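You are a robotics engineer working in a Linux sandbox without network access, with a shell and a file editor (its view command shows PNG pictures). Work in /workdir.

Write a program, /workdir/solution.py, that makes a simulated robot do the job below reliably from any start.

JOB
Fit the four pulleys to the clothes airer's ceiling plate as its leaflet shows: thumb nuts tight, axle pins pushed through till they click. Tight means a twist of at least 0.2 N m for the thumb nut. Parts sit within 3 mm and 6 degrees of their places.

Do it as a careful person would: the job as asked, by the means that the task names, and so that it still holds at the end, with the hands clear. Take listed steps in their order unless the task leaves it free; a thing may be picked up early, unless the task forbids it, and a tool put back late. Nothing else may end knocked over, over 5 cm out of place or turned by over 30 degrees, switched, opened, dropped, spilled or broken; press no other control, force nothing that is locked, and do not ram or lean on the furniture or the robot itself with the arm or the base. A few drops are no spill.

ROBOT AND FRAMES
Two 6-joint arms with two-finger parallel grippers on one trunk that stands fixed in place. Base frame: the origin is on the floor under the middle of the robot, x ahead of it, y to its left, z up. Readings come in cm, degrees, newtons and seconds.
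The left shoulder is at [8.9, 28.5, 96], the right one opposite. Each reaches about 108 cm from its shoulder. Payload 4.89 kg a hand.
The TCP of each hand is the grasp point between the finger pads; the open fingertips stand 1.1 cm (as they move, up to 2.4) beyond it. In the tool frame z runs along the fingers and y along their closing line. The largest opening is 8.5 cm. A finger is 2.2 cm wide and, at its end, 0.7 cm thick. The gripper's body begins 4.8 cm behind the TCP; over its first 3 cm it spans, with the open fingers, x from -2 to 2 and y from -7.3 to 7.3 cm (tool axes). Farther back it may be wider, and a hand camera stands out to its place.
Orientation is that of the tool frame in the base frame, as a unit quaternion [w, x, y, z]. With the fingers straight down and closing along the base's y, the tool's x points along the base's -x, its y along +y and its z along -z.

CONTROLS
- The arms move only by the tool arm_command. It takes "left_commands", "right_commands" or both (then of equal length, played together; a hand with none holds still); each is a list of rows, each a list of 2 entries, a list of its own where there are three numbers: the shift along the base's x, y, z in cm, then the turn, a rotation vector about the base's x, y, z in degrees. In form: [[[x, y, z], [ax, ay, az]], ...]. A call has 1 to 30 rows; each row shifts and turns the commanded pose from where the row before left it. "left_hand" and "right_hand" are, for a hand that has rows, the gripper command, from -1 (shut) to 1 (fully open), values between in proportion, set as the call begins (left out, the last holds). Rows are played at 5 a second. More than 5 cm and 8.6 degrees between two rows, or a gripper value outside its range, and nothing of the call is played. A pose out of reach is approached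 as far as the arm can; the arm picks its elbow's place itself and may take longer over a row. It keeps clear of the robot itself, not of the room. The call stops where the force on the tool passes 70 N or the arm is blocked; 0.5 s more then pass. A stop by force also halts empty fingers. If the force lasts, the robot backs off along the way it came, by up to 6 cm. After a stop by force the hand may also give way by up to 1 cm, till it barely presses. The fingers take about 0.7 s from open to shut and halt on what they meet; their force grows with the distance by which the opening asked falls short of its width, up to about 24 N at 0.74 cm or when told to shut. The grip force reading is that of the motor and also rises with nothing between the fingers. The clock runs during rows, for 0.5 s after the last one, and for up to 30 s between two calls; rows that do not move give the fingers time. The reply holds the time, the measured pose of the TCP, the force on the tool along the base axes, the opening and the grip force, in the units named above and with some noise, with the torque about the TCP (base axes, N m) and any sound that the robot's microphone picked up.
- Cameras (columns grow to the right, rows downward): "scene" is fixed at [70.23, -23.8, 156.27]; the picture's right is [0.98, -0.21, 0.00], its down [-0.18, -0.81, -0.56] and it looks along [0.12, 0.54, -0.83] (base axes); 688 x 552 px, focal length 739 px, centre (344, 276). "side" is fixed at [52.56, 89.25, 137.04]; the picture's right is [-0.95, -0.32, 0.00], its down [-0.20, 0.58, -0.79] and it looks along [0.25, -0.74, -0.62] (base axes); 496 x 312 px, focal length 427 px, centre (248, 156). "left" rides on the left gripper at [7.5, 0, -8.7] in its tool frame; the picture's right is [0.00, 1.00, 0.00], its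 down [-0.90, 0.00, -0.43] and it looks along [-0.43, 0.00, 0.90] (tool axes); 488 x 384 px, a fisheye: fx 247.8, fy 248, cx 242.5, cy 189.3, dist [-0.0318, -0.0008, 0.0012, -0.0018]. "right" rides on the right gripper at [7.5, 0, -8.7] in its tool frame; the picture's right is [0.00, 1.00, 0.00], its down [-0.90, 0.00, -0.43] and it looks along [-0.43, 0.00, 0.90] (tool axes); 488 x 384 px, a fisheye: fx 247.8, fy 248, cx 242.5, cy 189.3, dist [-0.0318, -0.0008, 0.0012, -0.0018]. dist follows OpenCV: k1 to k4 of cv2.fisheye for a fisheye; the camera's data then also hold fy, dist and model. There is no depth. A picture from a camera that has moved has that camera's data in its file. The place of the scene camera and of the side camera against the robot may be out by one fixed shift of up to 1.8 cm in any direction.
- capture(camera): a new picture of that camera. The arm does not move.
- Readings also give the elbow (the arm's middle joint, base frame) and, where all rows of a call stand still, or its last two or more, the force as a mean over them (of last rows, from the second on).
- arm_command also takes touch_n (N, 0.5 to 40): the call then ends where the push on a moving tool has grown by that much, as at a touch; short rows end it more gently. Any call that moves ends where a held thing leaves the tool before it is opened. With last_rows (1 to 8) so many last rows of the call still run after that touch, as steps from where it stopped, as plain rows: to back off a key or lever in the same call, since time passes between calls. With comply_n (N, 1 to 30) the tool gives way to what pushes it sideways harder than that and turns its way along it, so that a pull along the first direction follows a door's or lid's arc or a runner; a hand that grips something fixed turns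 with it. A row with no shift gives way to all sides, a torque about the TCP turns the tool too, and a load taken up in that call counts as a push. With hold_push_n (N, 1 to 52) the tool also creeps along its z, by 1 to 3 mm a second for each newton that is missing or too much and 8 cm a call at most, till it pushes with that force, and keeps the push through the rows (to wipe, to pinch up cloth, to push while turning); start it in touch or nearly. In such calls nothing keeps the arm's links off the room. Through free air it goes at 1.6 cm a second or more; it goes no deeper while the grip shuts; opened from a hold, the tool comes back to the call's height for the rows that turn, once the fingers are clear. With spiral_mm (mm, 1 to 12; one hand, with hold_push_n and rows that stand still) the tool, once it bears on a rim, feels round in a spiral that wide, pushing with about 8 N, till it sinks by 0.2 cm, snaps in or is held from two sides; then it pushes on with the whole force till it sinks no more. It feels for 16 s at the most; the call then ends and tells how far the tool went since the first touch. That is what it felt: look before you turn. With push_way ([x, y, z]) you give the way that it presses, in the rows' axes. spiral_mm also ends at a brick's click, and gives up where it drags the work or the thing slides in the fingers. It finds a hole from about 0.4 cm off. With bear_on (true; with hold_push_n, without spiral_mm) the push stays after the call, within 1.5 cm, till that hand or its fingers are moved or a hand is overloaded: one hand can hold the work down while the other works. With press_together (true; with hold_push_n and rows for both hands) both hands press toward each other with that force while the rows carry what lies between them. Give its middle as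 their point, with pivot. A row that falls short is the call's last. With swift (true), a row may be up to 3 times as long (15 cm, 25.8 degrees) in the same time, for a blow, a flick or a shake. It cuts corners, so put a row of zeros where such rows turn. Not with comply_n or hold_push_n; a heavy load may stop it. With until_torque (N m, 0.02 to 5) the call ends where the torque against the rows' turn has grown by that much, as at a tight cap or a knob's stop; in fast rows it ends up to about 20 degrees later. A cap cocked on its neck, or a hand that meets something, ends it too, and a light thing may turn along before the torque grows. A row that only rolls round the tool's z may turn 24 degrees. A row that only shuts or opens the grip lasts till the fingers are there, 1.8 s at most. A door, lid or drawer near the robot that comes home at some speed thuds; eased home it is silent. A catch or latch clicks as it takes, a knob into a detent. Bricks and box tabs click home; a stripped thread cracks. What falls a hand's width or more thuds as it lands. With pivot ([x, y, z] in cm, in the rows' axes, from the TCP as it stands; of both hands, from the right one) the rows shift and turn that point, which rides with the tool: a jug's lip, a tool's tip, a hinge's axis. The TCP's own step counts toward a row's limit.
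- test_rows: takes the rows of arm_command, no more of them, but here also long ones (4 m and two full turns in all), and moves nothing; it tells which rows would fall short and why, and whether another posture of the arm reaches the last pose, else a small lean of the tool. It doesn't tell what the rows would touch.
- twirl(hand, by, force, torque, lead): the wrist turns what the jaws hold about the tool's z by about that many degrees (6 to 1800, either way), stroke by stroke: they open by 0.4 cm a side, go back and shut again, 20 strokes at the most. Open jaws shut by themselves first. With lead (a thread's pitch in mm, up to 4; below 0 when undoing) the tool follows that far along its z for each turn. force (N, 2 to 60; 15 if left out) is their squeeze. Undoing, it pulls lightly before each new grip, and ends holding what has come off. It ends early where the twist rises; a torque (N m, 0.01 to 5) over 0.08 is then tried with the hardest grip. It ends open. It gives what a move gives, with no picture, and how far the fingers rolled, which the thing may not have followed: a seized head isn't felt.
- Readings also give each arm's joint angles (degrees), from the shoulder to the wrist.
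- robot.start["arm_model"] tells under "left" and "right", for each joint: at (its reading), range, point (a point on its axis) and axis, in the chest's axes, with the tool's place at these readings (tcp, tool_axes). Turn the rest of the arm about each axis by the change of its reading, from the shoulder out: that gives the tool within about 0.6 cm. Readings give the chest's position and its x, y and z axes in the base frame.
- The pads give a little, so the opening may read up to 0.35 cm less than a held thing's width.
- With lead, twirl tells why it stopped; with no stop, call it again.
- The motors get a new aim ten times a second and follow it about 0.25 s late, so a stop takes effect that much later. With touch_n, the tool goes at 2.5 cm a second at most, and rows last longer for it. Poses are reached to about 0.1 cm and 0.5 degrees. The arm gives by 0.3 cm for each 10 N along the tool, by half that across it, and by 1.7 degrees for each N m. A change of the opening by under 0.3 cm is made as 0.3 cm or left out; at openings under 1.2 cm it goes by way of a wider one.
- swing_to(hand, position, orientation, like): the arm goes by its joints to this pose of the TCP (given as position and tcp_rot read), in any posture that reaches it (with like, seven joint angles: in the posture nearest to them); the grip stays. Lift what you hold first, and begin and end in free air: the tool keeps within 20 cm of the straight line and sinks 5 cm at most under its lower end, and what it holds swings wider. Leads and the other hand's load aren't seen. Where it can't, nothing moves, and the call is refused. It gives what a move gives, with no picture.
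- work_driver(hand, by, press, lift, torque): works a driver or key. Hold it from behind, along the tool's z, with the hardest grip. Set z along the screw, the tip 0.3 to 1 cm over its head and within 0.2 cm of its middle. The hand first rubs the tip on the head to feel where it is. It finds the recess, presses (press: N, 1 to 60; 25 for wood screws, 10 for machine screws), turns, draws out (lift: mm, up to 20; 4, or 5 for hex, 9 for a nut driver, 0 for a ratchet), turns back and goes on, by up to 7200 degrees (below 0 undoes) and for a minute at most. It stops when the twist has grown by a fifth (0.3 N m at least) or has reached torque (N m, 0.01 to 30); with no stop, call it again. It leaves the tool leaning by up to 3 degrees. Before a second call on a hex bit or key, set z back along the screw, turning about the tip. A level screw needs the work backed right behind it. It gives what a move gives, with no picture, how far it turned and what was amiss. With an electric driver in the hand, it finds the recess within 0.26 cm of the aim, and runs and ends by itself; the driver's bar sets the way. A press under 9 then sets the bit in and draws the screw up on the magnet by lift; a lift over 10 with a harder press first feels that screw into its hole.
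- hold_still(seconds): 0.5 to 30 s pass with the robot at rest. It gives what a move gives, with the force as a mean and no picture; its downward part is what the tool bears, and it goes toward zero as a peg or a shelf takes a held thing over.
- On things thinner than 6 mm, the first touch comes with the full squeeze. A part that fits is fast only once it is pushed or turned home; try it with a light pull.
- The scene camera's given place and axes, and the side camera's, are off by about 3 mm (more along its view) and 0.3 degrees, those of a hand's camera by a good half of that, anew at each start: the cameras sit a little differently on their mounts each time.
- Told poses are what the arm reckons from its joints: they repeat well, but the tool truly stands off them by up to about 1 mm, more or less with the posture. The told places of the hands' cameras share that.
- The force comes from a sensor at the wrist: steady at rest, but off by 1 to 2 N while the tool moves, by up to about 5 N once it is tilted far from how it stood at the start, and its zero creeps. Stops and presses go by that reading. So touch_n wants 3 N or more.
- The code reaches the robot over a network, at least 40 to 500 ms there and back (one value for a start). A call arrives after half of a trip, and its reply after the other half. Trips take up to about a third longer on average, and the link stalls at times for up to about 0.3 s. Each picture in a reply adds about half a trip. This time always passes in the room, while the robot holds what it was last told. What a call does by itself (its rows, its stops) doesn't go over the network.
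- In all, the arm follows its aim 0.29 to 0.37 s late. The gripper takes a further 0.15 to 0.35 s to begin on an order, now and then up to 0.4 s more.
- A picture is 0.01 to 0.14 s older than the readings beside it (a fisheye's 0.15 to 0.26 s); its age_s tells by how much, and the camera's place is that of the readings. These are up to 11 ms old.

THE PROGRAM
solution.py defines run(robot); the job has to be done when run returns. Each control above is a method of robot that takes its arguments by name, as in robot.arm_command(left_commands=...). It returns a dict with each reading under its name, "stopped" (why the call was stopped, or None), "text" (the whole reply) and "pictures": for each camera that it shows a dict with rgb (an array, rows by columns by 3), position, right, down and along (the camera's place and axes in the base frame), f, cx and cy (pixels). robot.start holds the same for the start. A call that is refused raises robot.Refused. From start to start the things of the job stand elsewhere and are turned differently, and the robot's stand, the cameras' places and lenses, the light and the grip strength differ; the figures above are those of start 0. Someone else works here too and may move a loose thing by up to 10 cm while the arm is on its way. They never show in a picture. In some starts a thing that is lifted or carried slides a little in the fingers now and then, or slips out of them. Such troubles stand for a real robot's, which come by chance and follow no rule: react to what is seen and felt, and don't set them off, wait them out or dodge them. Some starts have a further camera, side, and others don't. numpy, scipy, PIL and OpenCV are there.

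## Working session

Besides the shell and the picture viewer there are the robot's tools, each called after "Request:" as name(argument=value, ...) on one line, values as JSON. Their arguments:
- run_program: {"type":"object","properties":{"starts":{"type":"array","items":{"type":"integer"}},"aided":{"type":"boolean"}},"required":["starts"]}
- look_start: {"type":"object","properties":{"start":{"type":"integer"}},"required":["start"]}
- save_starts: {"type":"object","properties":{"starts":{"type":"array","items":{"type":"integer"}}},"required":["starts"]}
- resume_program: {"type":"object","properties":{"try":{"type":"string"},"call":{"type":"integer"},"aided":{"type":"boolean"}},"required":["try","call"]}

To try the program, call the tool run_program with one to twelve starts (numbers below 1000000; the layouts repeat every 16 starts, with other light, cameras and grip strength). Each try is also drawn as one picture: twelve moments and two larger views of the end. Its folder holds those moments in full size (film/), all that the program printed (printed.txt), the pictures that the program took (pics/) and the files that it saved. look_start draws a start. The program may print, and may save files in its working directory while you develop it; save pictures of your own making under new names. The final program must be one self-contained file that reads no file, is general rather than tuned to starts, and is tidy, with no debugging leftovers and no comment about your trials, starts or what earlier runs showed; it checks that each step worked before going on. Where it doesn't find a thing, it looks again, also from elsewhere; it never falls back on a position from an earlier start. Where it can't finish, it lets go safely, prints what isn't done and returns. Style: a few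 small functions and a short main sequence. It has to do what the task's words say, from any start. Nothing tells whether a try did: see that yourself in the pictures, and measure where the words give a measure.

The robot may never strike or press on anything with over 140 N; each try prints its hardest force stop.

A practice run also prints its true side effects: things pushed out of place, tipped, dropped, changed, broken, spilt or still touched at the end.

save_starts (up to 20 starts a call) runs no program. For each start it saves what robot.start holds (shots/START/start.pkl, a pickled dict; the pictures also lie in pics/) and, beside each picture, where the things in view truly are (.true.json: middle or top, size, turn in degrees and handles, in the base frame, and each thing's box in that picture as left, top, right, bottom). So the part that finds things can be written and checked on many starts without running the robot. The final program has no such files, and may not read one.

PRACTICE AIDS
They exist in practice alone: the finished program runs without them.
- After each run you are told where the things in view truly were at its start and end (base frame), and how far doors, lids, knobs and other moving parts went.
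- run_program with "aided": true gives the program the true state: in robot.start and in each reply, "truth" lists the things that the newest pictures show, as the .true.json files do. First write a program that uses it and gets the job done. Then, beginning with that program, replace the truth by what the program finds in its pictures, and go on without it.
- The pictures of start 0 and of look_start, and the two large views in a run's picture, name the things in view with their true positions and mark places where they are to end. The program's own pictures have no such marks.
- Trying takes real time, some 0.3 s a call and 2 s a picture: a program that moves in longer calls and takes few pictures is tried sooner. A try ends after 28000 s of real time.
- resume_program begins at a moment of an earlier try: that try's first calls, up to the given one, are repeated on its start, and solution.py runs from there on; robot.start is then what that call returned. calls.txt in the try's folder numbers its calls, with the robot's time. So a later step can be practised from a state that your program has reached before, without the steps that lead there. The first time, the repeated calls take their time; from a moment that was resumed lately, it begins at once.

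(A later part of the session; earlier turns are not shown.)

```bash
cd /workdir; cat src/a_geom.py src/b_shapes.py
```

```text
"""Fit four pulleys to the airer's ceiling plate: yokes, thumb nuts, wheels, axle pins.

Lengths are in cm, angles in degrees, forces in N. A pose is a 4 x 4 matrix in the base frame.
"""
from contextlib import suppress
from dataclasses import dataclass
from functools import cached_property
from itertools import combinations, islice, product
from typing import Callable, NamedTuple

import cv2
import numpy as np
from numpy.linalg import inv, norm
from scipy.ndimage import map_coordinates
from scipy.optimize import least_squares
from scipy.spatial import ConvexHull
from scipy.spatial.transform import Rotation

X, Y, Z = np.eye(3)
DOWN = np.diag([-1.0, 1.0, -1.0])
RANDOM = np.random.default_rng()


# ---------------------------------------------------------------- geometry

def turn(vector):
    return cv2.Rodrigues(np.radians(np.asarray(vector, float)))[0]


def turn_of(rotation):
    return np.degrees(Rotation.from_matrix(rotation).as_rotvec())


def frame(position=(0, 0, 0), rotation=np.eye(3)):
    pose = np.eye(4)
    pose[:3, :3], pose[:3, 3] = rotation, position
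    return pose


def at(pose, points=(0, 0, 0)):
    return np.asarray(points, float) @ pose[:3, :3].T + pose[:3, 3]


def raised(pose, height):
    return frame(height * Z) @ pose


def spun(pose, vector):
    """The pose turned about its own axes."""
    return pose @ frame(rotation=turn(vector))


def heading(pose):
    return np.degrees(np.arctan2(pose[1, 0], pose[0, 0]))


def unit(vectors):
    return vectors / (norm(vectors, axis=-1, keepdims=True) + 1e-12)


def wrap(angle, period=360):
    return (angle + period / 2) % period - period / 2


# ---------------------------------------------------------------- outlines of the parts
# An outline has a row for each edge point: place, tangent, way to the brighter side, colour
# channel. It is given in the part's own frame, as seen from the point `eye` of that frame.

GREY, BLUE, BRASS, ORANGE = range(4)


def edge_rows(points, tangents, brighter, channel):
    columns = np.broadcast_arrays(points, tangents, brighter)
    return np.hstack([*columns, np.full((len(points), 1), channel)])


def line(start, end, brighter, count, channel=GREY):
    start, end = np.array(start, float), np.array(end, float)
    along = (np.arange(count)[:, None] + 0.5) / count
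    return edge_rows(start + along * (end - start), unit(end - start), brighter, channel)


def rectangle(x0, x1, half_width, z, x_count, y_count):
    w = half_width
    return np.vstack([line([x0, -w, z], [x1, -w, z], Y, x_count),
                      line([x0, w, z], [x1, w, z], -Y, x_count),
                      line([x0, -w, z], [x0, w, z], X, y_count),
                      line([x1, -w, z], [x1, w, z], -X, y_count)])


def circle(centre, axis, radius, count, channel=GREY):
    """The rim of a dark hole."""
    angle = (np.arange(count)[:, None] + 0.5) * 2 * np.pi / count
    out = np.cos(angle) * Y + np.sin(angle) * np.cross(axis, Y)
    return edge_rows(centre + radius * out, np.cross(axis, out), out, channel)


def drum(eye, axis, radius, half_length, channel):
    """The silhouette of a short cylinder about the origin."""
    ends = []
    for side in (-1, 1):
        rim = circle(side * half_length * axis, axis, radius, 40, channel)
        sight = unit(eye - rim[:, :3])
        mantle = (sight * rim[:, 6:9]).sum(1)
        rim[:, 6:9] = -rim[:, :3]
        ends.append(rim[((mantle > 0) != (side * sight @ axis > 0)) & (abs(mantle) > 0.05)])
    return np.vstack(ends)


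def rod(eye, radius, x0, x1, count, channel):
    """The two sides of a bright cylinder along x."""
    side = unit(np.cross(X, eye))
    return np.vstack([line(x0 * X + s * radius * side, x1 * X + s * radius * side, -s * side,
                           count, channel) for s in (-1, 1)])


def plate_outline(eye):
    """Origin: middle of the top face; x toward the studs."""
    holes = [circle(y * Y, Z, 0.435, 10) for y in (-14.1, 14.1)]
    return np.vstack([rectangle(-4.5, 4.5, 15.5, 0, 14, 36), *holes])


def yoke_outline(eye):
    """Origin: under the foot, midway between the cheeks; x toward the stud hole."""
    foot = np.vstack([line([1.2, -1.5, 0.3], [6, -1.5, 0.3], Y, 10),
                      line([1.2, 1.5, 0.3], [6, 1.5, 0.3], -Y, 10),
                      line([6.01, -1.5, 0.3], [6.01, 1.5, 0.3], -X, 8),
                      circle([4.6, 0, 0.3], Z, 0.32, 10)])
    seen = foot[:, 0] - 1.2 > 3.1 * (foot[:, 0] - eye[0]) / (eye[2] - 0.3)
    return np.vstack([foot[seen], rectangle(0.75, 1.05, 1.5, 3.4, 1, 6),
                      rectangle(-1.05, -0.75, 1.5, 3.4, 1, 6)])


def nut_outline(eye):
    """Origin: middle; z along the thread."""
    rim = circle(0.7 * Z, Z, 1.2, 24, BRASS)
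    rim[:, 6:9] *= -1
    return np.vstack([rim[rim[:, 6:9] @ unit(eye) > -0.3], circle(0.7 * Z, Z, 0.28, 12)])


def wheel_outline(eye):
    """Origin: middle; x along the bore."""
    rim = drum(eye, X, 1.8, 0.55, ORANGE)
    bore = circle(np.sign(eye[0]) * 0.62 * X, X, 0.32, 12)
    return np.vstack([rim[rim[:, 2] > -0.5], bore[:12 * int(abs(unit(eye)[0]) > 0.45)]])


def pin_outline(eye):
    """Origin: middle of the head; x toward the tip."""
    rows = [rod(eye, 0.28, 1.2, 3.1, 8, BLUE)]
    for x, radius, brighter in ((-0.35, 0.7, -X), (0.35, 0.7, X), (3.35, 0.2, -X)):
        rim = circle(x * X, X, radius, 20, BLUE)
        facing = rim[:, 6:9] @ unit(eye * [0, 1, 1]) > 0.5
        rim[:, 6:9] = brighter
        rows.append(rim[facing])
    return np.vstack(rows)


def outline_at(outline, pose, eye):
    rows = outline(at(inv(pose), eye))
    rotation = pose[:3, :3].T
    return np.hstack([at(pose, rows[:, :3]), rows[:, 3:6] @ rotation, rows[:, 6:9] @ rotation,
                      rows[:, 9:]])



# ---------------------------------------------------------------- bodies of the parts

class Solid(NamedTuple):
    """A box, or the cylinder that fills it along `axis` (0 for x, 2 for z)."""
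    low: tuple
    high: tuple
    axis: int = None

    def distance(self, points):
        half = np.subtract(self.high, self.low) / 2
        off = abs(points - self.low - half)
        if self.axis is not None:
            off[..., 1] = np.hypot(off[..., 1], off[..., 2 - self.axis])
        return (off - half).max(-1)

    def edges(self, sight):
        low, high = np.array(self.low), np.array(self.high)
        if self.axis is None:
            corners = np.array(list(product(*zip(low, high))))
            ends = [pair for pair in combinations(corners, 2) if (pair[0] != pair[1]).sum() == 1]
            rims = []
        else:
            axis, radius = np.eye(3)[self.axis], high[1]
            side = radius * unit(np.cross(axis, sight))
            ends = [(low * axis + s * side, high * axis + s * side) for s in (-1, 1)]
            rims = [circle(end * axis, axis, radius, int(radius * 25)) for end in (low, high)]
        return np.vstack(rims + [line(a, b, 0 * Z, int(norm(b - a) / 0.25)) for a, b in ends])


def cylinder(axis, radius, start, end):
    low, high = np.full(3, -radius), np.full(3, radius)
    low[axis], high[axis] = start, end
    return Solid(low, high, axis)


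def distance(solids, pose, points):
    local = at(inv(pose), points)
    return np.min([solid.distance(local) for solid in solids], axis=0)


SIGHTS = unit(np.random.default_rng(0).normal(size=(500, 3)))


@dataclass(eq=False)
class Part:
    name: str
    outline: Callable
    colour: int
    solids: list
    rings: list     # holes and bands that show on it: middle, axis, radius
    lies: list      # turns into the ways that it can rest; the first is as it is laid out
    height: float   # of its origin above the bench, as it is laid out
    period: int     # it looks the same again after this turn about the vertical; 0: after any
    merits: tuple   # that a match must have: of its outline when level, of its edges in any lie
    pinch: tuple    # the point between the finger pads
    spins: list     # turns of its frame after which the fingers can close along y
    home: tuple     # of its origin, in the frame of a fitted yoke
    rack: Solid = None

    @cached_property
    def hull(self):
        return np.vstack([solid.edges(unit(X + Y + Z))[::2, :3] for solid in self.solids])

    @cached_property
    def middle(self):
        return (self.hull.min(0) + self.hull.max(0)) / 2

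    @cached_property
    def edges(self):
        """For each of SIGHTS, the edges that show: place from the middle, tangent, and the side
        of the tangent on which the part lies (0: on both)."""
        def covered(points, start):
            rays = points[:, None] + np.arange(start, 6, 0.15)[:, None] * sight
            return distance(self.solids, frame(), rays).min(1) < -0.03

        table = []
        for sight in SIGHTS:
            rows = np.vstack([solid.edges(sight) for solid in self.solids]
                             + [circle(*ring, int(4 + 20 * ring[2])) for ring in self.rings])
            rows = rows[~covered(rows[:, :3], 0.1)]
            places, tangents = np.hsplit(rows[np.linspace(0, len(rows) - 1, 72).astype(int), :6], 2)
            aside = 0.22 * unit(np.cross(tangents, sight))
            sides = 1.0 * covered(places + aside, -6) - covered(places - aside, -6)
            table.append(np.c_[places - self.middle, tangents, sides])
        return np.float32(table)

    def resting(self, point, rotation):
        """The pose in which it rests on the point."""
        return frame(point - (self.hull @ rotation[2]).min() * Z, rotation)


YOKE = Part("yoke", yoke_outline, BLUE,
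            solids=[Solid((-1.05, -1.5, 0), (6, 1.5, 0.3)),
                    Solid((-1.05, -1.5, 0.25), (-0.75, 1.5, 3.4)),
                    Solid((0.75, -1.5, 0.25), (1.05, 1.5, 3.4))],
            rings=[([x, 0, z], Z, 0.3) for x in (2.2, 4.6) for z in (0, 0.3)]
            + [([x, 0, 2.56], X, 0.33) for x in (-1.05, 1.05)],
            lies=[0 * X, 90 * X, -90 * X, -90 * Y, 146 * Y, 58 * Y], height=0.0, period=360,
            merits=(1.45, 0.62), pinch=(0, 0, 2.0), spins=[0 * Z, 90 * Z], home=(0, 0, 0))
NUT = Part("thumb nut", nut_outline, BRASS,
           solids=[cylinder(2, 1.26, -0.2, 0.7), cylinder(2, 0.75, -0.7, -0.15)],
           rings=[(z * Z, Z, 0.28) for z in (-0.7, 0.7)],
           lies=[0 * Y, 90 * Y, -90 * Y, 180 * Y], height=0.7, period=0, merits=(1.35, 0.87),
           pinch=(0, 0, 0.3), spins=np.outer(range(0, 360, 10), Z), home=(4.6, 0, 1.6))
WHEEL = Part("wheel", wheel_outline, ORANGE,
             solids=[cylinder(0, 1.85, -0.63, 0.63)],
             rings=[(x * X, X, 0.32) for x in (-0.63, 0.63)],
             lies=[0 * Y, 90 * Y], height=2.4, period=180, merits=(1.3, 0.74),
             pinch=(0, 0, 0), spins=np.outer(range(0, 360, 20), X), home=(0, 0, 2.5),
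             rack=Solid((-2.5, -2.5, -2.4), (2.5, 2.5, -0.9)))
PIN = Part("axle pin", pin_outline, BLUE,
           solids=[cylinder(0, 0.69, -0.7, 0.7), cylinder(0, 0.28, 0.65, 3.4)],
           rings=[(x * X, X, 0.7) for x in (-0.35, 0.35)],
           lies=[0 * Y, -40 * Y], height=1.5, period=360, merits=(1.35, 0.63),
           pinch=(-0.3, 0, 0.13), spins=np.outer(range(0, 360, 20), X), home=(-1.75, 0, 2.56),
           rack=Solid((-1, -2.5, -1.5), (3.4, 2.5, -0.7)))
NUT_FACE = circle(0.7 * Z, Z, 0.75, 16)[:, :3]   # plain on top, where the underside has its hub
PARTS = YOKE, NUT, WHEEL, PIN
PLATE = Solid((-4.5, -15.5, -0.4), (4.5, 15.5, 0))
STUD = Solid((4.3, -0.3, 0), (4.9, 0.3, 1.5))   # in the frame of its yoke
STATIONS = 10.8, 3.6, -3.6, -10.8   # along the plate, from the robot's left to its right
```

```bash
cd /workdir; cat src/c_vision.py src/e_bench.py
```

```text
# ---------------------------------------------------------------- vision

def blur(image, sigma):
    return cv2.GaussianBlur(image, (0, 0), sigma)


class View:
    """A fisheye picture of a hand's camera. `gap` is how much shows between the fingers, and
    `mount` corrects the camera's told pose."""

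    def __init__(self, picture, gap, mount):
        u, _, v = np.linalg.svd(np.array([picture[k] for k in ("right", "down", "along")]).T)
        self.told = frame(picture["position"], u @ v)
        self.focal = np.array([picture["f"], picture["fy"]])
        self.centre = np.array([picture["cx"], picture["cy"]])
        self.distortion = np.r_[picture["dist"][::-1], 1]
        self.gap = gap
        self.correct(mount)
        rgb = picture["rgb"].astype(np.float32)
        rgb /= np.median((rgb / (rgb.mean(2, keepdims=True) + 1e-3))[20:200, 80:-80], axis=(0, 1)) * 100
        r, g, b = np.moveaxis(rgb, 2, 0)
        self.rgb = rgb
        self.channels = np.array([rgb.mean(2), b, np.clip(2 * g - r - 1.2 * b, 0, None),
                                  np.clip(np.minimum(r - 1.5 * g, 2 * (g - b)), 0, None)])

    def correct(self, mount):
        self.pose = self.told @ frame(mount[:3], turn(mount[3:]))
        self.eye = at(self.pose)

    def pixels(self, points):
        q = (points - self.eye) @ self.pose[:3, :3]
        across = np.hypot(q[..., 0], q[..., 1]) + 1e-9
        angle = np.arctan2(across, q[..., 2])
        scale = angle * np.polyval(self.distortion, angle ** 2) / across
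        return q[..., :2] * scale[..., None] * self.focal + self.centre

    def shows(self, pixels):
        """Which pixels lie in the picture and clear of the gripper."""
        u, v = np.moveaxis((pixels - self.centre) / self.focal, -1, 0)
        between = (abs(u) < 0.035 * self.gap) & (v < 0.52)
        return (np.hypot(u, v) < 0.94) & (v > -0.74) & ((v < 0.08) | between)

    def sample(self, channel, pixels):
        index = np.broadcast_arrays(channel, pixels[..., 1], pixels[..., 0])
        return map_coordinates(self.channels, index, order=1, mode="nearest")

    def lookup(self, image, pixels):
        values = cv2.remap(image, np.float32(pixels), None, cv2.INTER_LINEAR)
        return np.atleast_3d(values) * self.shows(pixels)[..., None]

    def layers(self, colour):
        """For each pixel: the edge's direction (cosine and sine of twice its angle), the way in
        which it gets more like the colour (steel, brass, the wheels' plastic), and how like it is."""
        def ramp(values, none, full):
            return np.clip((values - none) / (full - none), 0, 1)

        r, g, b = np.moveaxis(blur(self.rgb, 0.7) + 0.02, 2, 0)
        tint = {BLUE: ramp(b / r, 0.9, 0.98) * ramp(b / np.percentile(g[20:200, 80:-80], 25), 1.25, 1.6),
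                BRASS: ramp(b / g, 0.65, 0.5) * ramp(g / r, 0.55, 0.62) * ramp(g / r, 0.98, 0.9),
                ORANGE: ramp(g / r, 0.62, 0.55) * ramp(b / g, 0.95, 0.85)}[colour]
        tint = blur(tint, 1.5)
        rise = np.dstack(np.gradient(tint)[::-1])
        dy, dx = np.gradient(blur(np.sqrt(self.rgb), 0.7), axis=(0, 1))
        grain = np.dstack([(dx * dx - dy * dy).sum(2), (2 * dx * dy).sum(2)])
        return np.dstack([grain / ((dx * dx + dy * dy).sum(2, keepdims=True) + 0.04 ** 2),
                          rise / np.sqrt((rise ** 2).sum(2, keepdims=True) + 0.1 ** 2), tint])

    def slopes(self, channel, grid):
        """Directions of a channel's edges on a level grid of points, weak edges shorter."""
        pixels = self.pixels(grid).astype(np.float32)
        top = cv2.remap(self.channels[channel], pixels, None, cv2.INTER_LINEAR)
        slope = np.array(np.gradient(blur(top, 0.7)))
        return slope / np.sqrt((slope ** 2).sum(0) + 0.05 ** 2) * self.shows(pixels)


def scan(view, outline, centre, reach, yaws, step, count=1):
    """The best matches (score, pose) of a level part within `reach` of `centre`."""
    cells = int(reach / step)
    margin = int(norm(outline(20 * Z - 5 * X)[:, :2], axis=1).max() / step * 1.3) + 2
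    ticks = np.arange(-cells - margin, cells + margin + 1) * step
    plane = np.dstack([*np.meshgrid(ticks, ticks, indexing="ij"), np.zeros((len(ticks),) * 2)])
    size, fields = 2 * cells + 1, {}
    scores = np.zeros((len(yaws), size, size), np.float32)
    for score, yaw in zip(scores, yaws):
        rows = outline_at(outline, frame(rotation=turn(yaw * Z)), view.eye - centre)
        for row in rows:
            level = round(row[2] / step) * step if reach > 5 else round(row[2], 1)
            key = int(row[9]), level
            if key not in fields:
                fields[key] = view.slopes(key[0], plane + centre + level * Z)
            sight = view.eye - centre - row[:3]
            tangent, brighter = (w[:2] - sight[:2] * w[2] / sight[2] for w in (row[3:6], row[6:9]))
            normal = unit(tangent[::-1] * [1, -1])
            normal *= np.sign(normal @ brighter) / len(rows)
            i, j = np.round(row[:2] / step).astype(int) + margin
            along_x, along_y = fields[key][:, i:i + size, j:j + size]
            score += float(normal[0]) * along_x + float(normal[1]) * along_y
    best, matches = scores.max(0), []
    for _ in range(count):
        i, j = np.unravel_index(best.argmax(), best.shape)
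        place = centre + np.array([i - cells, j - cells, 0]) * step
        matches.append((best[i, j], frame(place, turn(yaws[scores[:, i, j].argmax()] * Z))))
        cv2.circle(best, (int(j), int(i)), int(2.2 / step), -1, -1)
    return matches


def find_edges(view, rows, window):
    """For each visible outline point: the row, the edge's pixel, its normal, whether it is there."""
    rows = rows[view.shows(view.pixels(rows[:, :3]))]
    pixel = view.pixels(rows[:, :3])
    tangent, brighter = (view.pixels(rows[:, :3] + 0.01 * rows[:, k:k + 3]) - pixel for k in (3, 6))
    normal = unit(tangent[:, ::-1] * [1, -1])
    normal *= np.sign((normal * brighter).sum(1))[:, None]
    offsets = np.arange(-window - 0.75, window + 0.8, 0.25)
    path = pixel[:, None] + offsets[:, None] * normal[:, None]
    values = np.mean([view.sample(rows[:, 9:], path + s * unit(tangent)[:, None])
                      for s in (-0.7, 0, 0.7)], axis=0)
    rise = values[:, 6:] - values[:, :-6]
    strength = rise.max(1)
    weight = np.clip(rise - 0.7 * strength[:, None], 0, None) + 1e-9
    weight *= abs(np.arange(rise.shape[1]) - rise.argmax(1)[:, None]) < 6
    offset = weight @ offsets[3:-3] / weight.sum(1)
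    found = (strength > 0.06) & (abs(offset) < window - 0.2)
    return rows, pixel + offset[:, None] * normal, normal, found


def refine(views, outline, pose, freedom, mount=None, windows=(4, 2.5, 2)):
    """Fit the pose to the edges in the views. `freedom` is how far it may shift and turn along its
    own axes. A given `mount` is fitted too, in place. Gives the pose and the share of edges met."""
    spread = np.r_[freedom, [] if mount is None else [0.2] * 3 + [0.3] * 3]
    change = np.zeros(len(spread))

    def moved(change):
        step = change * spread
        if mount is not None:
            mount[:] = step[6:]
            for view in views:
                view.correct(mount)
        return pose @ frame(step[:3], turn(step[3:6]))

    def misses(change):
        placed = moved(change)
        return np.concatenate([((view.pixels(at(placed, points)) - pixels) * normals).sum(1)
                               for view, points, pixels, normals in seen])

    for window in windows:
        placed, seen, total = moved(change), [], 0
        for view in views:
            rows, pixels, normals, found = find_edges(view, outline_at(outline, placed, view.eye), window)
            seen.append((view, at(inv(placed), rows[found, :3]), pixels[found], normals[found]))
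            total += len(rows)
        change = least_squares(lambda c: np.r_[misses(c), 0.4 * c], change, loss="soft_l1",
                               f_scale=0.4).x
    return moved(change), (abs(misses(change)) < 0.9).sum() / max(total, 16)



def likeness(views, images, part, rotations, middles):
    """How well the part's edges and colour meet the views' in each of many poses."""
    score = 0
    for view, image in zip(views, images):
        sights = np.einsum("nji,nj->ni", rotations, view.eye - middles)
        rows = part.edges[(sights @ SIGHTS.T).argmax(1)]
        points, tangents = (rows[..., k:k + 3] @ rotations.transpose(0, 2, 1) for k in (0, 3))
        pixels = view.pixels(points + middles[:, None])
        ahead = view.pixels(points + middles[:, None] + 0.05 * tangents)
        u, v = np.moveaxis(unit(ahead - pixels), 2, 0)
        cosine, sine, rise_u, rise_v, tint = np.moveaxis(view.lookup(image, pixels), 2, 0)
        score += (cosine * (v * v - u * u) - 2 * sine * u * v + 0.3 * tint
                  + 0.6 * rows[..., 6] * (rise_v * u - rise_u * v)).mean(1)
        if part is NUT:
            pixels = view.pixels(NUT_FACE @ rotations.transpose(0, 2, 1) + middles[:, None])
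            marks = norm(view.lookup(image, pixels)[..., :2], axis=2).mean(1)
            score -= 0.7 * marks * np.clip(2 * unit(sights)[:, 2] - 0.4, 0, 1)
    return score / len(views)


def search(views, part, seeds, level, others):
    """The best match (score, pose) of a part in any lie, near the seeds and off the `others`."""
    def jiggled(rotations, vectors):
        return Rotation.from_rotvec(vectors.reshape(-1, 3)).as_matrix() @ rotations

    def lowest(rotations):
        return (rotations[:, 2] @ (part.hull - part.middle).T).min(1)

    def scored(rotations, middles):
        sunk = np.clip(level - 0.1 - middles[:, 2] - lowest(rotations), 0, None)
        known = (norm(middles[:, None] - np.reshape(others, (-1, 3)), axis=2) < 1.2).any(1)
        return likeness(views, images, part, rotations, middles) - 3 * sunk - known

    count, size = 30000, np.ptp(part.hull, axis=0).max()
    layers = [view.layers(part.colour) for view in views]
    patches = [blur(layer[..., 4], 3) * (1 - blur(layer[..., 4], 5 * size)) for layer in layers]
    weights = np.prod([view.lookup(patch, view.pixels(seeds[None])) + 0.03
                       for view, patch in zip(views, patches)], axis=0).ravel()
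    rotations = RANDOM.choice([turn(lie) for lie in part.lies[:1] + part.lies], count)
    rotations = jiggled(rotations, np.outer(RANDOM.uniform(0, 2 * np.pi, count), Z))
    rotations = jiggled(rotations, RANDOM.normal(size=(count, 3)) * RANDOM.uniform(0, 0.5, (count, 1)))
    middles = RANDOM.choice(seeds, count, p=weights / weights.sum())
    middles += RANDOM.normal(size=(count, 3)) * size / 8
    middles[:, 2] = level - lowest(rotations) + abs(RANDOM.normal(size=count)) * 0.7
    for step, keep in zip(np.geomspace(0.45, 0.025, 12), np.geomspace(600, 5, 12).astype(int)):
        images = [blur(layer, 7 * step + 0.3) for layer in layers]
        best = np.argsort(-scored(rotations, middles))[:keep]
        for _ in range(2):
            brood = max(8, 1200 // keep)
            noise = RANDOM.normal(size=(2, brood, keep, 3)) * RANDOM.uniform(0.2, 1, (2, brood, keep, 1))
            noise[:, 0] = 0
            rotations = jiggled(np.tile(rotations[best], (brood, 1, 1)), noise[0] * 2 * step / size)
            middles = (middles[best] + noise[1] * step).reshape(-1, 3)
            scores = scored(rotations, middles)
            best = scores.reshape(brood, keep).argmax(0) * keep + np.arange(keep)
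        rotations, middles, scores = rotations[best], middles[best], scores[best]
    best = scores.argmax()
    return scores[best], frame(middles[best], rotations[best]) @ frame(-part.middle)


# ---------------------------------------------------------------- the things on the bench

BENCH = np.array([80.0, 22.0, 72.0])   # rough middle of the area that is searched
LOOKOUTS = [((-8, 14, 24), 0, 0), ((8, 8, 20), 0, 15), ((8, -12, 20), -15, 25), ((-4, -8, 23), 0, 5),
            ((-12, -14, 20), -20, 0), ((-14, 4, 18), 0, 0), ((6, 18, 18), 0, 10), ((2, -2, 16), 0, 15)]


def alike(part, a, b, angle):
    """Whether two poses of a part head the same way to within the angle."""
    return not part.period or abs(wrap(heading(a) - heading(b), part.period)) < angle


class Bench:
    """Where the plate and the parts were last seen."""

    def __init__(self):
        self.plate = None
        self.loose = {part: [] for part in PARTS}   # poses of those that lie ready to be taken
        self.laid_out = {}                          # their poses at the beginning
        self.fitted = set()                         # of (part, station)
        self.lost = None                            # near where a part lies that has to be found again

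    def level(self):
        return self.plate[2, 3] + PLATE.low[2]

    def skew(self):
        return wrap(heading(self.plate), 180)

    def along(self, x, left, z=0.0):
        """A point of the plate: x toward the studs, `left` toward the robot's left."""
        return at(self.plate, [x, left * np.sign(self.plate[1, 1]), z])

    def station(self, left):
        return frame(self.along(-2.25, left), self.plate[:3, :3])

    def home(self, part, left):
        pose = self.station(left) @ frame(part.home)
        return pose if part.period == 360 else frame(at(pose), turn(wrap(heading(pose), 180) * Z))

    def known(self, part):
        return self.loose[part] + [self.home(kind, left) for kind, left in self.fitted if kind is part]

    def forget(self, part, pose):
        self.loose[part] = [other for other in self.loose[part] if other is not pose]
        self.lost = at(pose, part.middle)

    def remember(self, part, pose):
        self.loose[part].append(pose)
        self.lost = None

    def gaps(self, points):
        """How far the points are from the plate, the racks and the parts."""
        things = [([PLATE], self.plate)] + [([STUD], self.station(left)) for left in STATIONS]
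        for part in PARTS:
            things += [(part.solids, pose) for pose in self.known(part)]
            things += [([part.rack], pose) for pose in self.laid_out[part] if part.rack]
        flat = points.reshape(-1, 3)
        gaps, low = np.full(len(flat), 3.0), flat[:, 2] < self.level() + 8
        for solids, pose in things:
            near = low & (abs(flat - at(pose)) < (20 if solids[0] is PLATE else 10)).all(1)
            gaps[near] = np.minimum(gaps[near], distance(solids, pose, flat[near]))
        return gaps.reshape(points.shape[:-1])

    def beyond(self, points, *more):
        """How far the points lie outside the area over which the job's things were spread."""
        spread = [at(self.plate, [x, y, 0]) for x in (-4.5, 4.5) for y in (-15.5, 15.5)]
        spread += [at(pose, part.middle) for part in PARTS for pose in self.laid_out[part]]
        sides = ConvexHull([point[:2] for point in spread + list(more)]).equations
        return (points[..., :2] @ sides[:, :2].T + sides[:, 2]).max(-1)

    def room(self, points):
        """How far the points are from everything; outside the area, things may stand ever higher."""
        more = [Z, 40 * Y, -40 * Y] + ([] if self.lost is None else [self.lost])
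        top = self.level() + 1.5 * np.clip(self.beyond(points, *more) - 6, 0, None)
        return np.minimum(points[..., 2] - top, self.gaps(points))

    def settle(self, part, pose):
        """List a part as ready if it stands as it should, in its rack or free on the bench."""
        level = part.resting(np.r_[at(pose)[:2], self.level()], turn(heading(pose) * Z))
        ready = abs(pose[2, 3] - level[2, 3]) < 0.35 and self.gaps(at(level, part.hull)).min() > 0.2
        for place in self.laid_out[part] if part.rack else []:
            if norm(at(place) - at(pose)) < 0.6 and alike(part, place, pose, 15):
                level[2, 3], ready = place[2, 3], True
        if ready and (abs(pose[2, 0]) < 0.2 if part.rack else pose[2, 2] > 0.96):
            self.remember(part, level)

    def find_plate(self, view):
        """Bring the plate's pose up to date. Tells how far it has moved."""
        before, freedom = self.plate, [0.5, 0.5, 0, 0, 0, 2]
        pose, quality = refine([view], plate_outline, before, freedom)
        if quality < 0.7:
            yaws = heading(before) + np.arange(-60, 60, 2)
            pose = scan(view, plate_outline, at(before), 14, yaws, 0.3)[0][1]
            pose, quality = refine([view], plate_outline, pose, freedom, windows=(8, 4, 2))
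        log('plate', at(pose), heading(pose), quality)  # dev
        require(quality > 0.55, "the plate is not to be seen")
        self.plate = pose
        return max(norm(at(pose, end * Y) - at(before, end * Y)) for end in (-11, 11))

    def spot(self, views, part, centre, reach):
        """Poses of level parts of one kind at the height of `centre`, the clearest first."""
        yaws = np.arange(-part.period / 2, part.period / 2 + 1, 10)
        matches, poses = [], []
        for view in views:
            for score, pose in scan(view, part.outline, centre, reach, yaws, 0.2, 8):
                if score > 0.35:
                    score, pose = scan(view, part.outline, at(pose), 1, yaws, 0.2)[0]
                    window = np.clip(80 / norm(view.eye - at(pose)), 2.5, 5)
                    pose, quality = refine([view], part.outline, pose, [0.5, 0.5, 0, 0, 0, 8],
                                           windows=(window, 2.5, 2))
                    matches.append((score + quality, pose))
        taken = [at(self.home(part, left), part.middle) for left in STATIONS]
        for merit, pose in sorted(matches, key=lambda match: -match[0]):
            if merit > part.merits[0] and all(norm(at(pose, part.middle) - place) > 2.4 for place in taken):
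                taken.append(at(pose, part.middle))
                poses.append(pose)
                log('  spot', part.name, at(pose), heading(pose), merit)  # dev
        return poses

    def count(self, views, part):
        """List the loose parts of one kind; those in a rack lie in a row."""
        def in_row(a, b):
            along, across = abs(at(inv(a) @ b))[[0, 1] if part is WHEEL else [1, 0]]
            return along < 17 and across < 0.6 + 0.1 * along and alike(part, a, b, 15)

        poses = self.spot(views, part, np.r_[BENCH[:2], self.level() + part.height], 36)
        if part.rack:
            poses = max(([b for b in poses if in_row(a, b)][:4] for a in poses), key=len, default=[])
        self.loose[part] = poses[:4 - sum(kind is part for kind, _ in self.fitted)]


def look_around(arm, lookouts, scatter=0):
    """Views from the lookouts, or from up to `scatter` beside them."""
    views = []
    for offset, yaw, pitch in lookouts:
        x, y, spin = RANDOM.uniform(-scatter, scatter, 3)
        pose = frame(BENCH + offset + [x, y, 0], turn((yaw + 4 * spin) * Z) @ turn(-pitch * Y) @ DOWN)
        if not scatter or arm.reaches(pose, 0):
            arm.go(pose, 8.5)
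            views.append(arm.look())
    return views


def calibrate(arm, bench, views):
    """Find the plate, and with it how the hand's camera sits and which side the studs are on."""
    yaws, centre = np.arange(-90, 90, 3), BENCH - PLATE.low[2] * Z
    matches = [(*scan(view, plate_outline, centre, 25, yaws, 0.4)[0], view) for view in views]
    _, plate, view = max(matches, key=lambda match: match[0])
    plate, quality = refine([view], plate_outline, plate, [1, 1, 2, 0, 0, 3], windows=(6, 3, 2))
    require(quality > 0.7, "the plate is not to be seen")
    close = []
    for offset, yaw, pitch in (((0, -8, 7), 70, 0), ((0, 0, 7), 0, 22), ((0, 8, 7), -70, 0),
                               ((2, 0, 12), 0, 0)):
        arm.go(plate @ frame(offset, turn(yaw * Z) @ turn(-pitch * Y) @ DOWN))
        close.append(arm.look())
    plate, quality = refine(close, plate_outline, plate, [1, 1, 1, 0, 0, 2], arm.mount, (6, 3, 2, 2))
    require(quality > 0.85, "the plate has moved")
    studs = np.array([[2.35 + x, left + y, z] for left in STATIONS for z in (0, 0.7, 1.4)
                      for x in (-0.3, 0, 0.3) for y in (-0.3, 0, 0.3)])
    ways = [plate, spun(plate, 180 * Z)]
    contrast = [close[-1].sample(GREY, close[-1].pixels(at(way, studs))).reshape(4, -1).std(1).sum()
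                for way in ways]
    bench.plate = ways[int(np.argmax(contrast))]
    log('calibrated', at(bench.plate), heading(bench.plate), quality, arm.mount, np.array(contrast))  # dev
    for view in views:
        view.correct(arm.mount)


def survey(left, right, bench):
    right.go(PARKED["right"], 0)
    views = look_around(left, LOOKOUTS[:4])
    calibrate(left, bench, views)
    for part in PARTS:
        bench.count(views, part)
        if len(bench.loose[part]) < 4:
            views += look_around(left, LOOKOUTS[len(views):])
            bench.count(views, part)
        bench.laid_out[part] = list(bench.loose[part])
        log('survey', part.name, len(bench.loose[part]))  # dev


def close_views(arm, bench, point):
    """Views of a point of the bench from three sides."""
    outward, views = np.degrees(np.arctan2(*(point - arm.pivots[0])[1::-1])), []
    for yaw in (-55, 0, 55):
        for lean in (0, 10, 20, 30):
            rotation = attitude(outward + yaw, turn(outward * Z) @ (-lean * Y)) @ turn(-20 * Y)
            pose = frame(np.r_[point[:2], bench.level()], rotation) @ frame((-2.5, 0, -11))
            if arm.reaches(pose, 0) and bench.room(at(pose, hand_points(8.5))).min() > 1:
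                arm.go(pose, 8.5)
                views.append(arm.look())
                break
    return views


def find_lost(arm, bench, part):
    """Search outward from where a part was lost, and look twice at what is found."""
    def look(centre, reach, merit):
        ticks = np.arange(-reach, reach, 0.3)
        seeds = np.array(list(product(ticks, ticks, (0.6, 1.4, 2.2)))) + np.r_[centre[:2], bench.level()]
        seeds, views = seeds[bench.gaps(seeds) > 0], close_views(arm, bench, centre)
        others = [at(pose, part.middle) for pose in bench.known(part)]
        score, pose = search(views, part, seeds, bench.level(), others) if views and len(seeds) else (0, 0)
        log('search', part.name, centre, reach, len(views), score, *([at(pose, part.middle), pose[2, :3]] if score else []))  # dev
        return pose if score > merit else None

    steps = sorted(np.array(list(product(range(-3, 4), range(-3, 4), [0]))) * 13.0, key=norm)
    for centre in bench.lost + np.array(steps):
        pose = look(centre, 8, 0.85 * part.merits[1]) if bench.beyond(centre, bench.lost) < 8 else None
        if pose is not None and (pose := look(at(pose, part.middle), 2.5, part.merits[1])) is not None:
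            bench.lost = at(pose, part.middle)
            return pose
    raise Setback(f"a {part.name} is not to be found")
```

```bash
cd /workdir; cat src/g_job.py src/z_dev.py; cat dev/off.py
```

```text
# ---------------------------------------------------------------- the steps of the leaflet

def hover(arm, bench, station, height):
    """Hold the part over its place, and see the plate and the part anew from there."""
    for _ in range(3):
        carry(arm, bench, raised(bench.home(arm.load.part, station), height))
        view = arm.look()
        if bench.find_plate(view) < 1:
            return check_held(arm, view)
    raise Setback("the plate does not stay in its place")


def put_on(left, right, bench, part, station):
    """Put a yoke, a nut or a wheel in its place from above."""
    goal = bench.home(part, station)
    approach, slack = {YOKE: (1.9, 0.25), NUT: (1.1, 0.25), WHEEL: (3.0, 0.6)}[part]
    take(left, bench, *look_closely(left, bench, part, supply(left, right, bench, part, goal), goal))
    hover(left, bench, station, approach + 1.2)
    target = bench.home(part, station) @ inv(left.load.held)
    shifts = asides(Z, turn(RANDOM.uniform(0, 360) * Z) @ X)[:4]
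    require(any(lower(left, frame(shift) @ target, approach) < slack for shift in shifts),
            f"the {part.name} did not go down into its place")
    bench.lost = at(bench.home(part, station), part.middle)
    let_go(left, left.load.opening())
    view = left.look()
    bench.find_plate(view)
    seen, quality = refine([view], part.outline, bench.home(part, station), [0.3, 0.3, 0, 0, 0, 2])
    log('placed', part.name, at(inv(bench.home(part, station)) @ seen), quality)  # dev
    truth(left, part, None, 'placed', bench.home(part, station))  # dev
    require(quality > 0.35, f"the {part.name} is not in its place")
    bench.fitted.add((part, station))
    bench.lost = None


def require_fitted(bench, part, station, there):
    if not there:
        bench.fitted.remove((part, station))
        bench.lost = at(bench.home(part, station), part.middle)
        raise Setback(f"the {part.name} is missing from its place")


def over_nut(bench, station, yaw):
    """The tool's pose for turning a nut, with the fingertips clear of the yoke's foot."""
    return frame(at(bench.station(station), [4.6, 0, 2.9]), attitude(bench.skew() + yaw))


def see_nut(arm, bench, station, yaw):
    """Look at the plate from over a nut. Tells how far the nut has gone down its stud."""
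    arm.go(raised(over_nut(bench, station, yaw), 5), 3.7)
    bench.find_plate(view := arm.look())
    top = bench.home(NUT, station)
    fits = [refine([view], nut_outline, raised(top, -depth), [0.05, 0.05, 0.15, 0, 0, 0], windows=(2.5, 2))
            for depth in (0.6, 0.3, 0)]
    log('  nut', np.array([[top[2, 3] - pose[2, 3], q] for pose, q in fits]).ravel())  # dev
    return top[2, 3] - max(fits, key=lambda fit: fit[1])[0][2, 3]


def pinch_nut(arm, bench, station):
    """Grip the nut. Gives the shift after which the hand no longer drags the plate sideways."""
    unloaded = arm.read("ft_force")
    require_fitted(bench, NUT, station, arm.grip(0) > 1.5)
    log('  pinch', at(arm.pose()), arm.read('ft_force') - unloaded, arm.read('width'))  # dev
    return arm.give((arm.read("ft_force") - unloaded) * [1, 1, 0])


def reach_down(arm, pose, opening):
    arm.aim(raised(pose, 2), opening)
    arm.shift(-2 * Z, step=0.5, touch_n=6)
    require(arm.pose()[2, 3] - pose[2, 3] < 0.3, "the fingers met something on their way down")


def roll(arm, angle, per_row, shift=0 * Z, opening=None, **options):
    """Roll the wrist. A new opening gets three rows to itself first."""
    count = int(abs(angle) / per_row) + 1
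    rows = [(0 * Z, 0 * Z)] * (3 * (opening is not None)) + [(shift / count, angle / count * Z)] * count
    return arm.play(rows, opening, **options)


def run_down(arm, bench, station):
    """Spin the nut clockwise down its stud till it stops, and stops again at once in a new grip."""
    def wrist():
        return arm.read("joint angles")[-1]

    see_nut(arm, bench, station, 0)
    pose = raised(over_nut(bench, station, 0), 0.15)
    roll(arm, 72 - wrist(), 23)
    reach_down(arm, frame(at(pose), arm.pose()[:3, :3]), 3.7)
    roll(arm, 90, 23, pinch_nut(arm, bench, station), 3.7)
    turned, free = 0, True
    for _ in range(16):
        start, was_free = wrist(), free
        sink = -(0.1 + 0.05 * (turned == 0)) * Z
        free = roll(arm, -start - 162, 23 if turned < 1800 and free else 10,
                    pinch_nut(arm, bench, station) + sink, until_torque=0.1)
        stroke = start - wrist()
        turned += stroke
        log('  stroke', turned, free, at(arm.pose()), arm.read('ft_force'), arm.read('ft_torque'))  # dev
        if not free and not was_free and stroke < 45:
            let_go(arm, 3.7)
            truth(arm, NUT, None, 'run down', bench.home(NUT, station))  # dev
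            return
        roll(arm, 162 - wrist(), 23, -sink if free else (pose[2, 3] - arm.pose()[2, 3]) * Z, 3.7)
    raise Setback("the thumb nut does not run down")


def screw_on(left, right, bench, station):
    if (NUT, station) not in bench.fitted:
        put_on(left, right, bench, NUT, station)
    run_down(left, bench, station)
    require(see_nut(left, bench, station, -75) > 0.25, "the thumb nut has stuck high on its stud")


def hold_plate(watcher, arm, bench, post):
    """Press the plate down with the shut fingers, leaning away from the other hand."""
    if arm.post == post:
        return
    park(arm)
    watcher.go(raised(over_nut(bench, STATIONS[0], -30), 8))
    bench.find_plate(watcher.look())
    (x, left, bearing), poses = post, []
    for yaw, pitch in ((bearing, 30), (bearing, 35), (bearing - 20, 35), (bearing - 35, 35)):
        rotation = turn((bench.skew() + yaw) * Z) @ turn(-pitch * Y) @ DOWN
        poses.append(frame(bench.along(x, left) - rotation @ [1.1, 0, 2.37], rotation))
    pose = next((pose for pose in poses if arm.reaches(pose)), poses[-1])
    arm.go(raised(pose, 7), 0)
    arm.aim(raised(pose, 0.8))
    unloaded = arm.read("ft_force")
    arm.shift(-1.3 * Z, step=0.25, touch_n=5)
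    log('hold', at(arm.pose()) - at(pose), arm.read('ft_force') - unloaded)  # dev
    require(abs(arm.pose()[2, 3] - pose[2, 3]) < 0.4, "the right hand did not come down on the plate")
    for push in (20, 40, 40, 40):
        arm.shift(arm.give(arm.read("ft_force") - unloaded - push * Z), step=0.25)
    log('  hold', at(arm.pose()) - at(pose), arm.read('ft_force') - unloaded)  # dev
    arm.post = post


def tighten(left, right, bench, station):
    """Twist the nut well past tight, or just tight if the fingers slip on it before that."""
    hold_plate(left, right, bench, (-3.3, -14.9, 90))
    see_nut(left, bench, station, -75)
    for twist in (0.3, 0.28, 0.25, 0.23, 0.21):
        reach_down(left, over_nut(bench, station, -75), 3.7)
        left.shift(pinch_nut(left, bench, station))
        tight = left.twist(30, twist)
        log('  twist', twist, tight, yaw_and_lean(left.pose())[0] - bench.skew() + 75, left.read('ft_force'), left.reply['stopped'])  # dev
        let_go(left, 3.7)
        truth(left, NUT, None, 'twisted', bench.home(NUT, station))  # dev
        if tight:
            return
    raise Setback("the thumb nut does not get tight")


def astride(bench, station, gap):
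    """The tool's pose with one finger on the far cheek and the other `gap` from it, at the axle."""
    yoke = bench.station(station)
    rotation = yoke[:3, :3] @ turn(-8 * Y) @ turn(-90 * np.sign(yoke[0, 0]) * Z) @ DOWN
    return frame(at(yoke, [1.05 - gap / 2, 0, 2.95]) - 2.2 * rotation[:, 2], rotation)


def see_yoke(arm, bench, station):
    arm.go(raised(astride(bench, station, 4.8), 5), 5.7)
    bench.find_plate(arm.look())


def before_cheek(bench, station):
    """The pin's pose drawn back clear of the cheek, and rolled away from the right hand."""
    return bench.home(PIN, station) @ frame(-3.1 * X, turn(-20 * np.sign(bench.plate[0, 0]) * X))


def push_pin(arm, start, home):
    """Push the pin toward its catch, too gently to drag the plate. Tells whether it got there."""
    arm.aim(start @ inv(arm.load.held))
    axis, unloaded, stalls = home[:3, 0], arm.read("ft_force"), 0
    for _ in range(24):
        force, short = arm.read("ft_force") - unloaded, (at(home) - at(arm.pose() @ arm.load.held)) @ axis
        push = -force @ axis
        stalls = stalls + 1 if push > 6 else 0
        log('  pin', short, force @ home[:3, :3], at(inv(home) @ arm.pose() @ arm.load.held))  # dev
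        if short < 0.9 or stalls >= (1 if short < 1.15 else 3):
            break
        arm.shift(arm.give((8.5 - push) * axis + 0.7 * (force + push * axis)), step=0.13)
    arm.shift(arm.give(force))
    return short < 1.25


def insert_pin(arm, bench, station, pose):
    """Put a pin through the cheeks and the wheel as far as its catch."""
    see_yoke(arm, bench, station)
    home, place, arm.heard_click = bench.home(PIN, station), before_cheek(bench, station), False
    arm.shift(3 * Z)
    take(arm, bench, *look_closely(arm, bench, PIN, pose, place))
    carry(arm, bench, raised(place @ frame(-0.8 * X), 1))
    check_held(arm, arm.look())
    if not any(push_pin(arm, frame(aside) @ place, home) for aside in asides(home[:3, 0], Z)):
        arm.go(place @ frame(-X) @ inv(arm.load.held))
        raise Setback("the axle pin did not go through")
    arm.load, bench.lost = None, None
    bench.fitted.add((PIN, station))
    arm.grip(2.4)
    arm.shift(-5 * arm.pose()[:3, 2])
    truth(arm, PIN, None, 'inserted', bench.home(PIN, station))  # dev


def click_pin(arm, bench, station):
    """Squeeze the pin home between one finger on its head and one on the far cheek. That finger
    may end on the pin's tip instead; then the click has to tell."""
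    see_yoke(arm, bench, station)
    reach_down(arm, astride(bench, station, 4.8), 5.7)
    for before, gap, opening in ((4.8, 4.5, 4.5), (4.5, 4.0, 4.0), (4.0, 3.7, 0), (3.7, 3.6, 0)):
        shift = at(astride(bench, station, gap)) - at(astride(bench, station, before))
        arm.play([(shift / 2, 0 * Z)] * 2 + [(0 * Z, 0 * Z)], opening)
        log('  squeeze', arm.read('width'), arm.read('grasp_force'), arm.read('ft_force'))  # dev
    width = arm.read("width")
    let_go(arm, 5.2)
    truth(arm, PIN, None, 'clicked', bench.home(PIN, station))  # dev
    require_fitted(bench, PIN, station, width > 2.7)
    require(width < (3.75 if arm.heard_click else 3.5), "the axle pin did not click home")


def fit_pin(left, right, bench, station):
    post = (3.5, -7.2, 65) if station > 0 else (3.3, -14.9, 90)
    if (PIN, station) not in bench.fitted:
        pose = supply(left, right, bench, PIN, before_cheek(bench, station))
        hold_plate(left, right, bench, post)
        insert_pin(left, bench, station, pose)
    hold_plate(left, right, bench, post)
    click_pin(left, bench, station)


# ---------------------------------------------------------------- main sequence

def draw_back(left, right, bench):
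    """Put back what the hands hold, or note where it fell, and take them clear."""
    for arm in (left, right):
        try:
            if arm.load:
                bench.lost = at(arm.pose() @ arm.load.held, arm.load.part.middle)
                if not arm.slipped():
                    set_down(arm, bench, arm.load.tool @ arm.load.held)
        except Setback:
            bench.lost = at(arm.pose(), FINGER * Z)
        if arm.pose()[2, 3] < BENCH[2] + 16 and not arm.post:
            let_go(arm, max(arm.read("width"), arm.load.width if arm.load else 0) + 1.2)
        arm.load = None
    park(right)


def leaflet():
    """The steps in their order: what each is called, its function and what that is told."""
    yield "find the plate and the parts", survey
    for number, station in enumerate(STATIONS, 1):
        yield f"set yoke {number}", put_on, YOKE, station
    for number, station in enumerate(STATIONS, 1):
        yield f"screw thumb nut {number} on", screw_on, station
    for number, station in enumerate(STATIONS, 1):
        yield f"tighten thumb nut {number}", tighten, station
    yield "free the plate", draw_back
    for number, station in enumerate(STATIONS, 1):
        yield f"set wheel {number}", put_on, WHEEL, station
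    for number, station in enumerate(STATIONS, 1):
        yield f"fit axle pin {number}", fit_pin, station


def run(robot):
    dev_start(robot)  # dev
    left, right, bench = Arm(robot, "left"), Arm(robot, "right"), Bench()
    steps, setbacks = list(leaflet()), 0
    steps = dev_resume(steps, left, right, bench)  # dev
    while steps and setbacks < 5:
        name, step, *arguments = steps[0]
        dev_step(steps, left, right, bench)  # dev
        try:
            if setbacks:
                draw_back(left, right, bench)
            step(left, right, bench, *arguments)
            steps, setbacks = steps[1:], 0
        except (Setback, robot.Refused) as setback:
            print(f"While trying to {name}: {setback}.")
            log('SETBACK', name, setback)  # dev
            setbacks += 1
    with suppress(Setback, robot.Refused):
        draw_back(left, right, bench)
        park(left)
    if steps:
        print("Not done:", ", ".join(step[0] for step in steps))
    dev_end(robot)  # dev


# DEV-ONLY
DEV = {}
np.set_printoptions(suppress=True, linewidth=200, precision=2)
def log(*a):
    t = DEV.get('time', 0)
    s = ' '.join(f'{x:.2f}' if isinstance(x, (float, np.floating)) else str(x)[:110] for x in a)
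    with open('log.txt', 'a') as f: f.write(f"{t:7.1f} #{DEV.get('n', 0):4d} {s}\n")
    if a[0] == 'SETBACK': DEV['set'].append(f"{t:.0f} {s[8:70]}")
def dev_start(robot):
    DEV.update(robot=robot, n=0, set=[], truth=None)
    for name in ('arm_command', 'capture', 'twirl'):
        def wrapped(f=getattr(robot, name), **k):
            r = f(**k); DEV['n'] += 1; DEV['time'] = r.get('time', DEV.get('time', 0))
            if r.get('truth') is not None and 'pictures' in r and r['pictures']: DEV['truth'] = r['truth']
            t = r.get('text', '')
            if 'heard' in t: log('   HEARD', t.split('heard')[1].split('\n')[0][:60])
            if r.get('stopped') and 'as was asked' not in r['stopped'] and 'amount asked' not in r['stopped']: log('   STOPPED', r['stopped'][:110], r['stopped'][110:220])
            return r
        setattr(robot, name, wrapped)
def dev_end(robot):
    print('END', DEV['time'])
def truth(arm, part, held, tag, home=None):
    if 'truth' not in DEV['robot'].start: return
    if tag not in ('held', 'placed', 'hover'): DEV['robot'].capture(camera=arm.hand)
    T = DEV['truth']; T = T['things'] if isinstance(T, dict) else T
    ref = arm.pose() @ held if home is None else home
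    off = {YOKE: [2.475, 0, 1.7], PIN: [1.37, 0, 0]}.get(part, [0, 0, 0])
    c = [t for t in T if part.name in t['name']]
    if not c: return log('   TRUE', tag, 'none')
    t = min(c, key=lambda t: norm(at(ref, off) - t['centre']))
    log('   TRUE', tag, part.name, at(inv(ref), t['centre']) - off, 'yaw', t['yaw'] if part is NUT else wrap(t['yaw'] + 90 - heading(ref), 180), 'tilt', t['tilt'], t['foot_top_z'])

import pickle, base64
RESUME = None
NAMED = {p.name: p for p in PARTS}
def dev_step(steps, left, right, bench):
    b = dict(bench.__dict__)
    for k in ('loose', 'laid_out'): b[k] = {p.name: x for p, x in b[k].items()}
    b['fitted'] = [(p.name, s) for p, s in b['fitted']]
    load = left.load and (left.load.part.name, *left.load[1:])
    state = dict(left=len(steps), n=DEV['n'], mounts=(left.mount, right.mount), bench=b, post=right.post, load=load)
    DEV.setdefault('states', {})[DEV['n']] = pickle.dumps(state)
    pickle.dump(DEV['states'], open('states.pkl', 'wb'))
    log('STEP', steps[0][0])
def dev_load(state, bench):
    b = state['bench']
    for k in ('loose', 'laid_out'): b[k] = {NAMED[p]: x for p, x in b[k].items()}
    b['fitted'] = {(NAMED[p], s) for p, s in b['fitted']}
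    bench.__dict__.update(b)
def dev_resume(steps, left, right, bench):
    if not RESUME: return steps
    state = pickle.loads(base64.b64decode(RESUME))
    left.mount[:], right.mount[:] = state['mounts']
    DEV['n'], right.post = state['n'], state['post']
    dev_load(state, bench)
    if state['load']:
        left.load = Grip(NAMED[state['load'][0]], *state['load'][1:])
        draw_back(left, right, bench)
    return steps[-state['left']:][:COUNT]
"""offline helpers: the program's functions + recorded runs"""
import glob,json,pickle,time,sys,re,os
for f in sorted(glob.glob('/workdir/src/[a-g]_*.py')): exec(compile(open(f).read(),f,'exec'))
np.set_printoptions(suppress=True,linewidth=200,precision=2)
LG=[]
def log(*a): LG.append(a)
def truth(*a,**k): pass
def picture(run,n,cam='left'):
    p=json.load(open(f'/workdir/runs/{run}/pics/{n:03d}_{cam}.json')); p['rgb']=cv2.imread(f'/workdir/runs/{run}/pics/{n:03d}_{cam}.png')[:,:,::-1]; return p
def pic_numbers(run): return sorted(int(os.path.basename(f).split('_')[0]) for f in glob.glob(f'/workdir/runs/{run}/pics/*_left.png'))
def calib(run):
    l=[l for l in open(f'/workdir/runs/{run}/log.txt') if 'calibrated' in l][0].split('calibrated')[1]
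    v=[float(x) for x in re.findall(r'-?\d+\.\d*',l)]
    return frame(v[:3],turn(v[3]*Z)),np.array(v[5:11])
def layout(st):
    T={}
    for f in glob.glob(f'/workdir/shots/{st%16}/pics/*.true.json'):
        t=json.load(open(f)); t=t['things'] if isinstance(t,dict) else t
        for x in t: T[tuple(x['centre'])]=x
    return list(T.values())
def tpose(t):
    c=np.array(t['centre']); n=t['name']
    if 'plate' in n: return frame([c[0],c[1],72.4],turn((t['yaw']+90)*Z))
    R=turn((t['yaw']+90)*Z)
    if 'yoke' in n: return frame(c-1.7*Z-2.475*R[:,0],R)
    if 'nut' in n: return frame(c)
    if 'wheel' in n: return frame(c,R)
    if 'pin' in n: return frame(c-1.37*R[:,0],R)
def crop(img,px,r=50,k=2):
    M=np.float32([[k,0,k*(r-px[0])+(k-1)/2],[0,k,k*(r-px[1])+(k-1)/2]])
    return cv2.warpAffine(np.ascontiguousarray(img),M,(int(2*r*k),int(2*r*k)),flags=cv2.INTER_CUBIC)
def sheet(tiles,cols,name='s'):
    while len(tiles)%cols: tiles.append(np.zeros_like(tiles[0]))
    cv2.imwrite(f'/workdir/v/{name}.png',np.vstack([np.hstack(tiles[i:i+cols]) for i in range(0,len(tiles),cols)])[:,:,::-1])
class Rb: pass
def arms(st):
    rb=Rb(); rb.start=pickle.load(open(f'/workdir/shots/{st%16}/start.pkl','rb')); return Arm(rb,'left'),Arm(rb,'right')
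def true_bench(st):
    T=layout(st); b=Bench(); b.plate=tpose([t for t in T if 'plate' in t['name']][0])
    if st%16==5: b.plate=spun(b.plate,180*Z) if b.plate[0,0]>0 else b.plate
    elif b.plate[0,0]<0: b.plate=spun(b.plate,180*Z)
    for part in PARTS:
        b.loose[part]=[tpose(t) for t in T if part.name in t['name']]
        if part is PIN:
            p=min(b.loose[part],key=lambda p:p[1,3]); b.loose[part].append(frame(-5*p[:3,1]*np.sign(p[1,1]))@p)
        b.laid_out[part]=list(b.loose[part])
    return b
```

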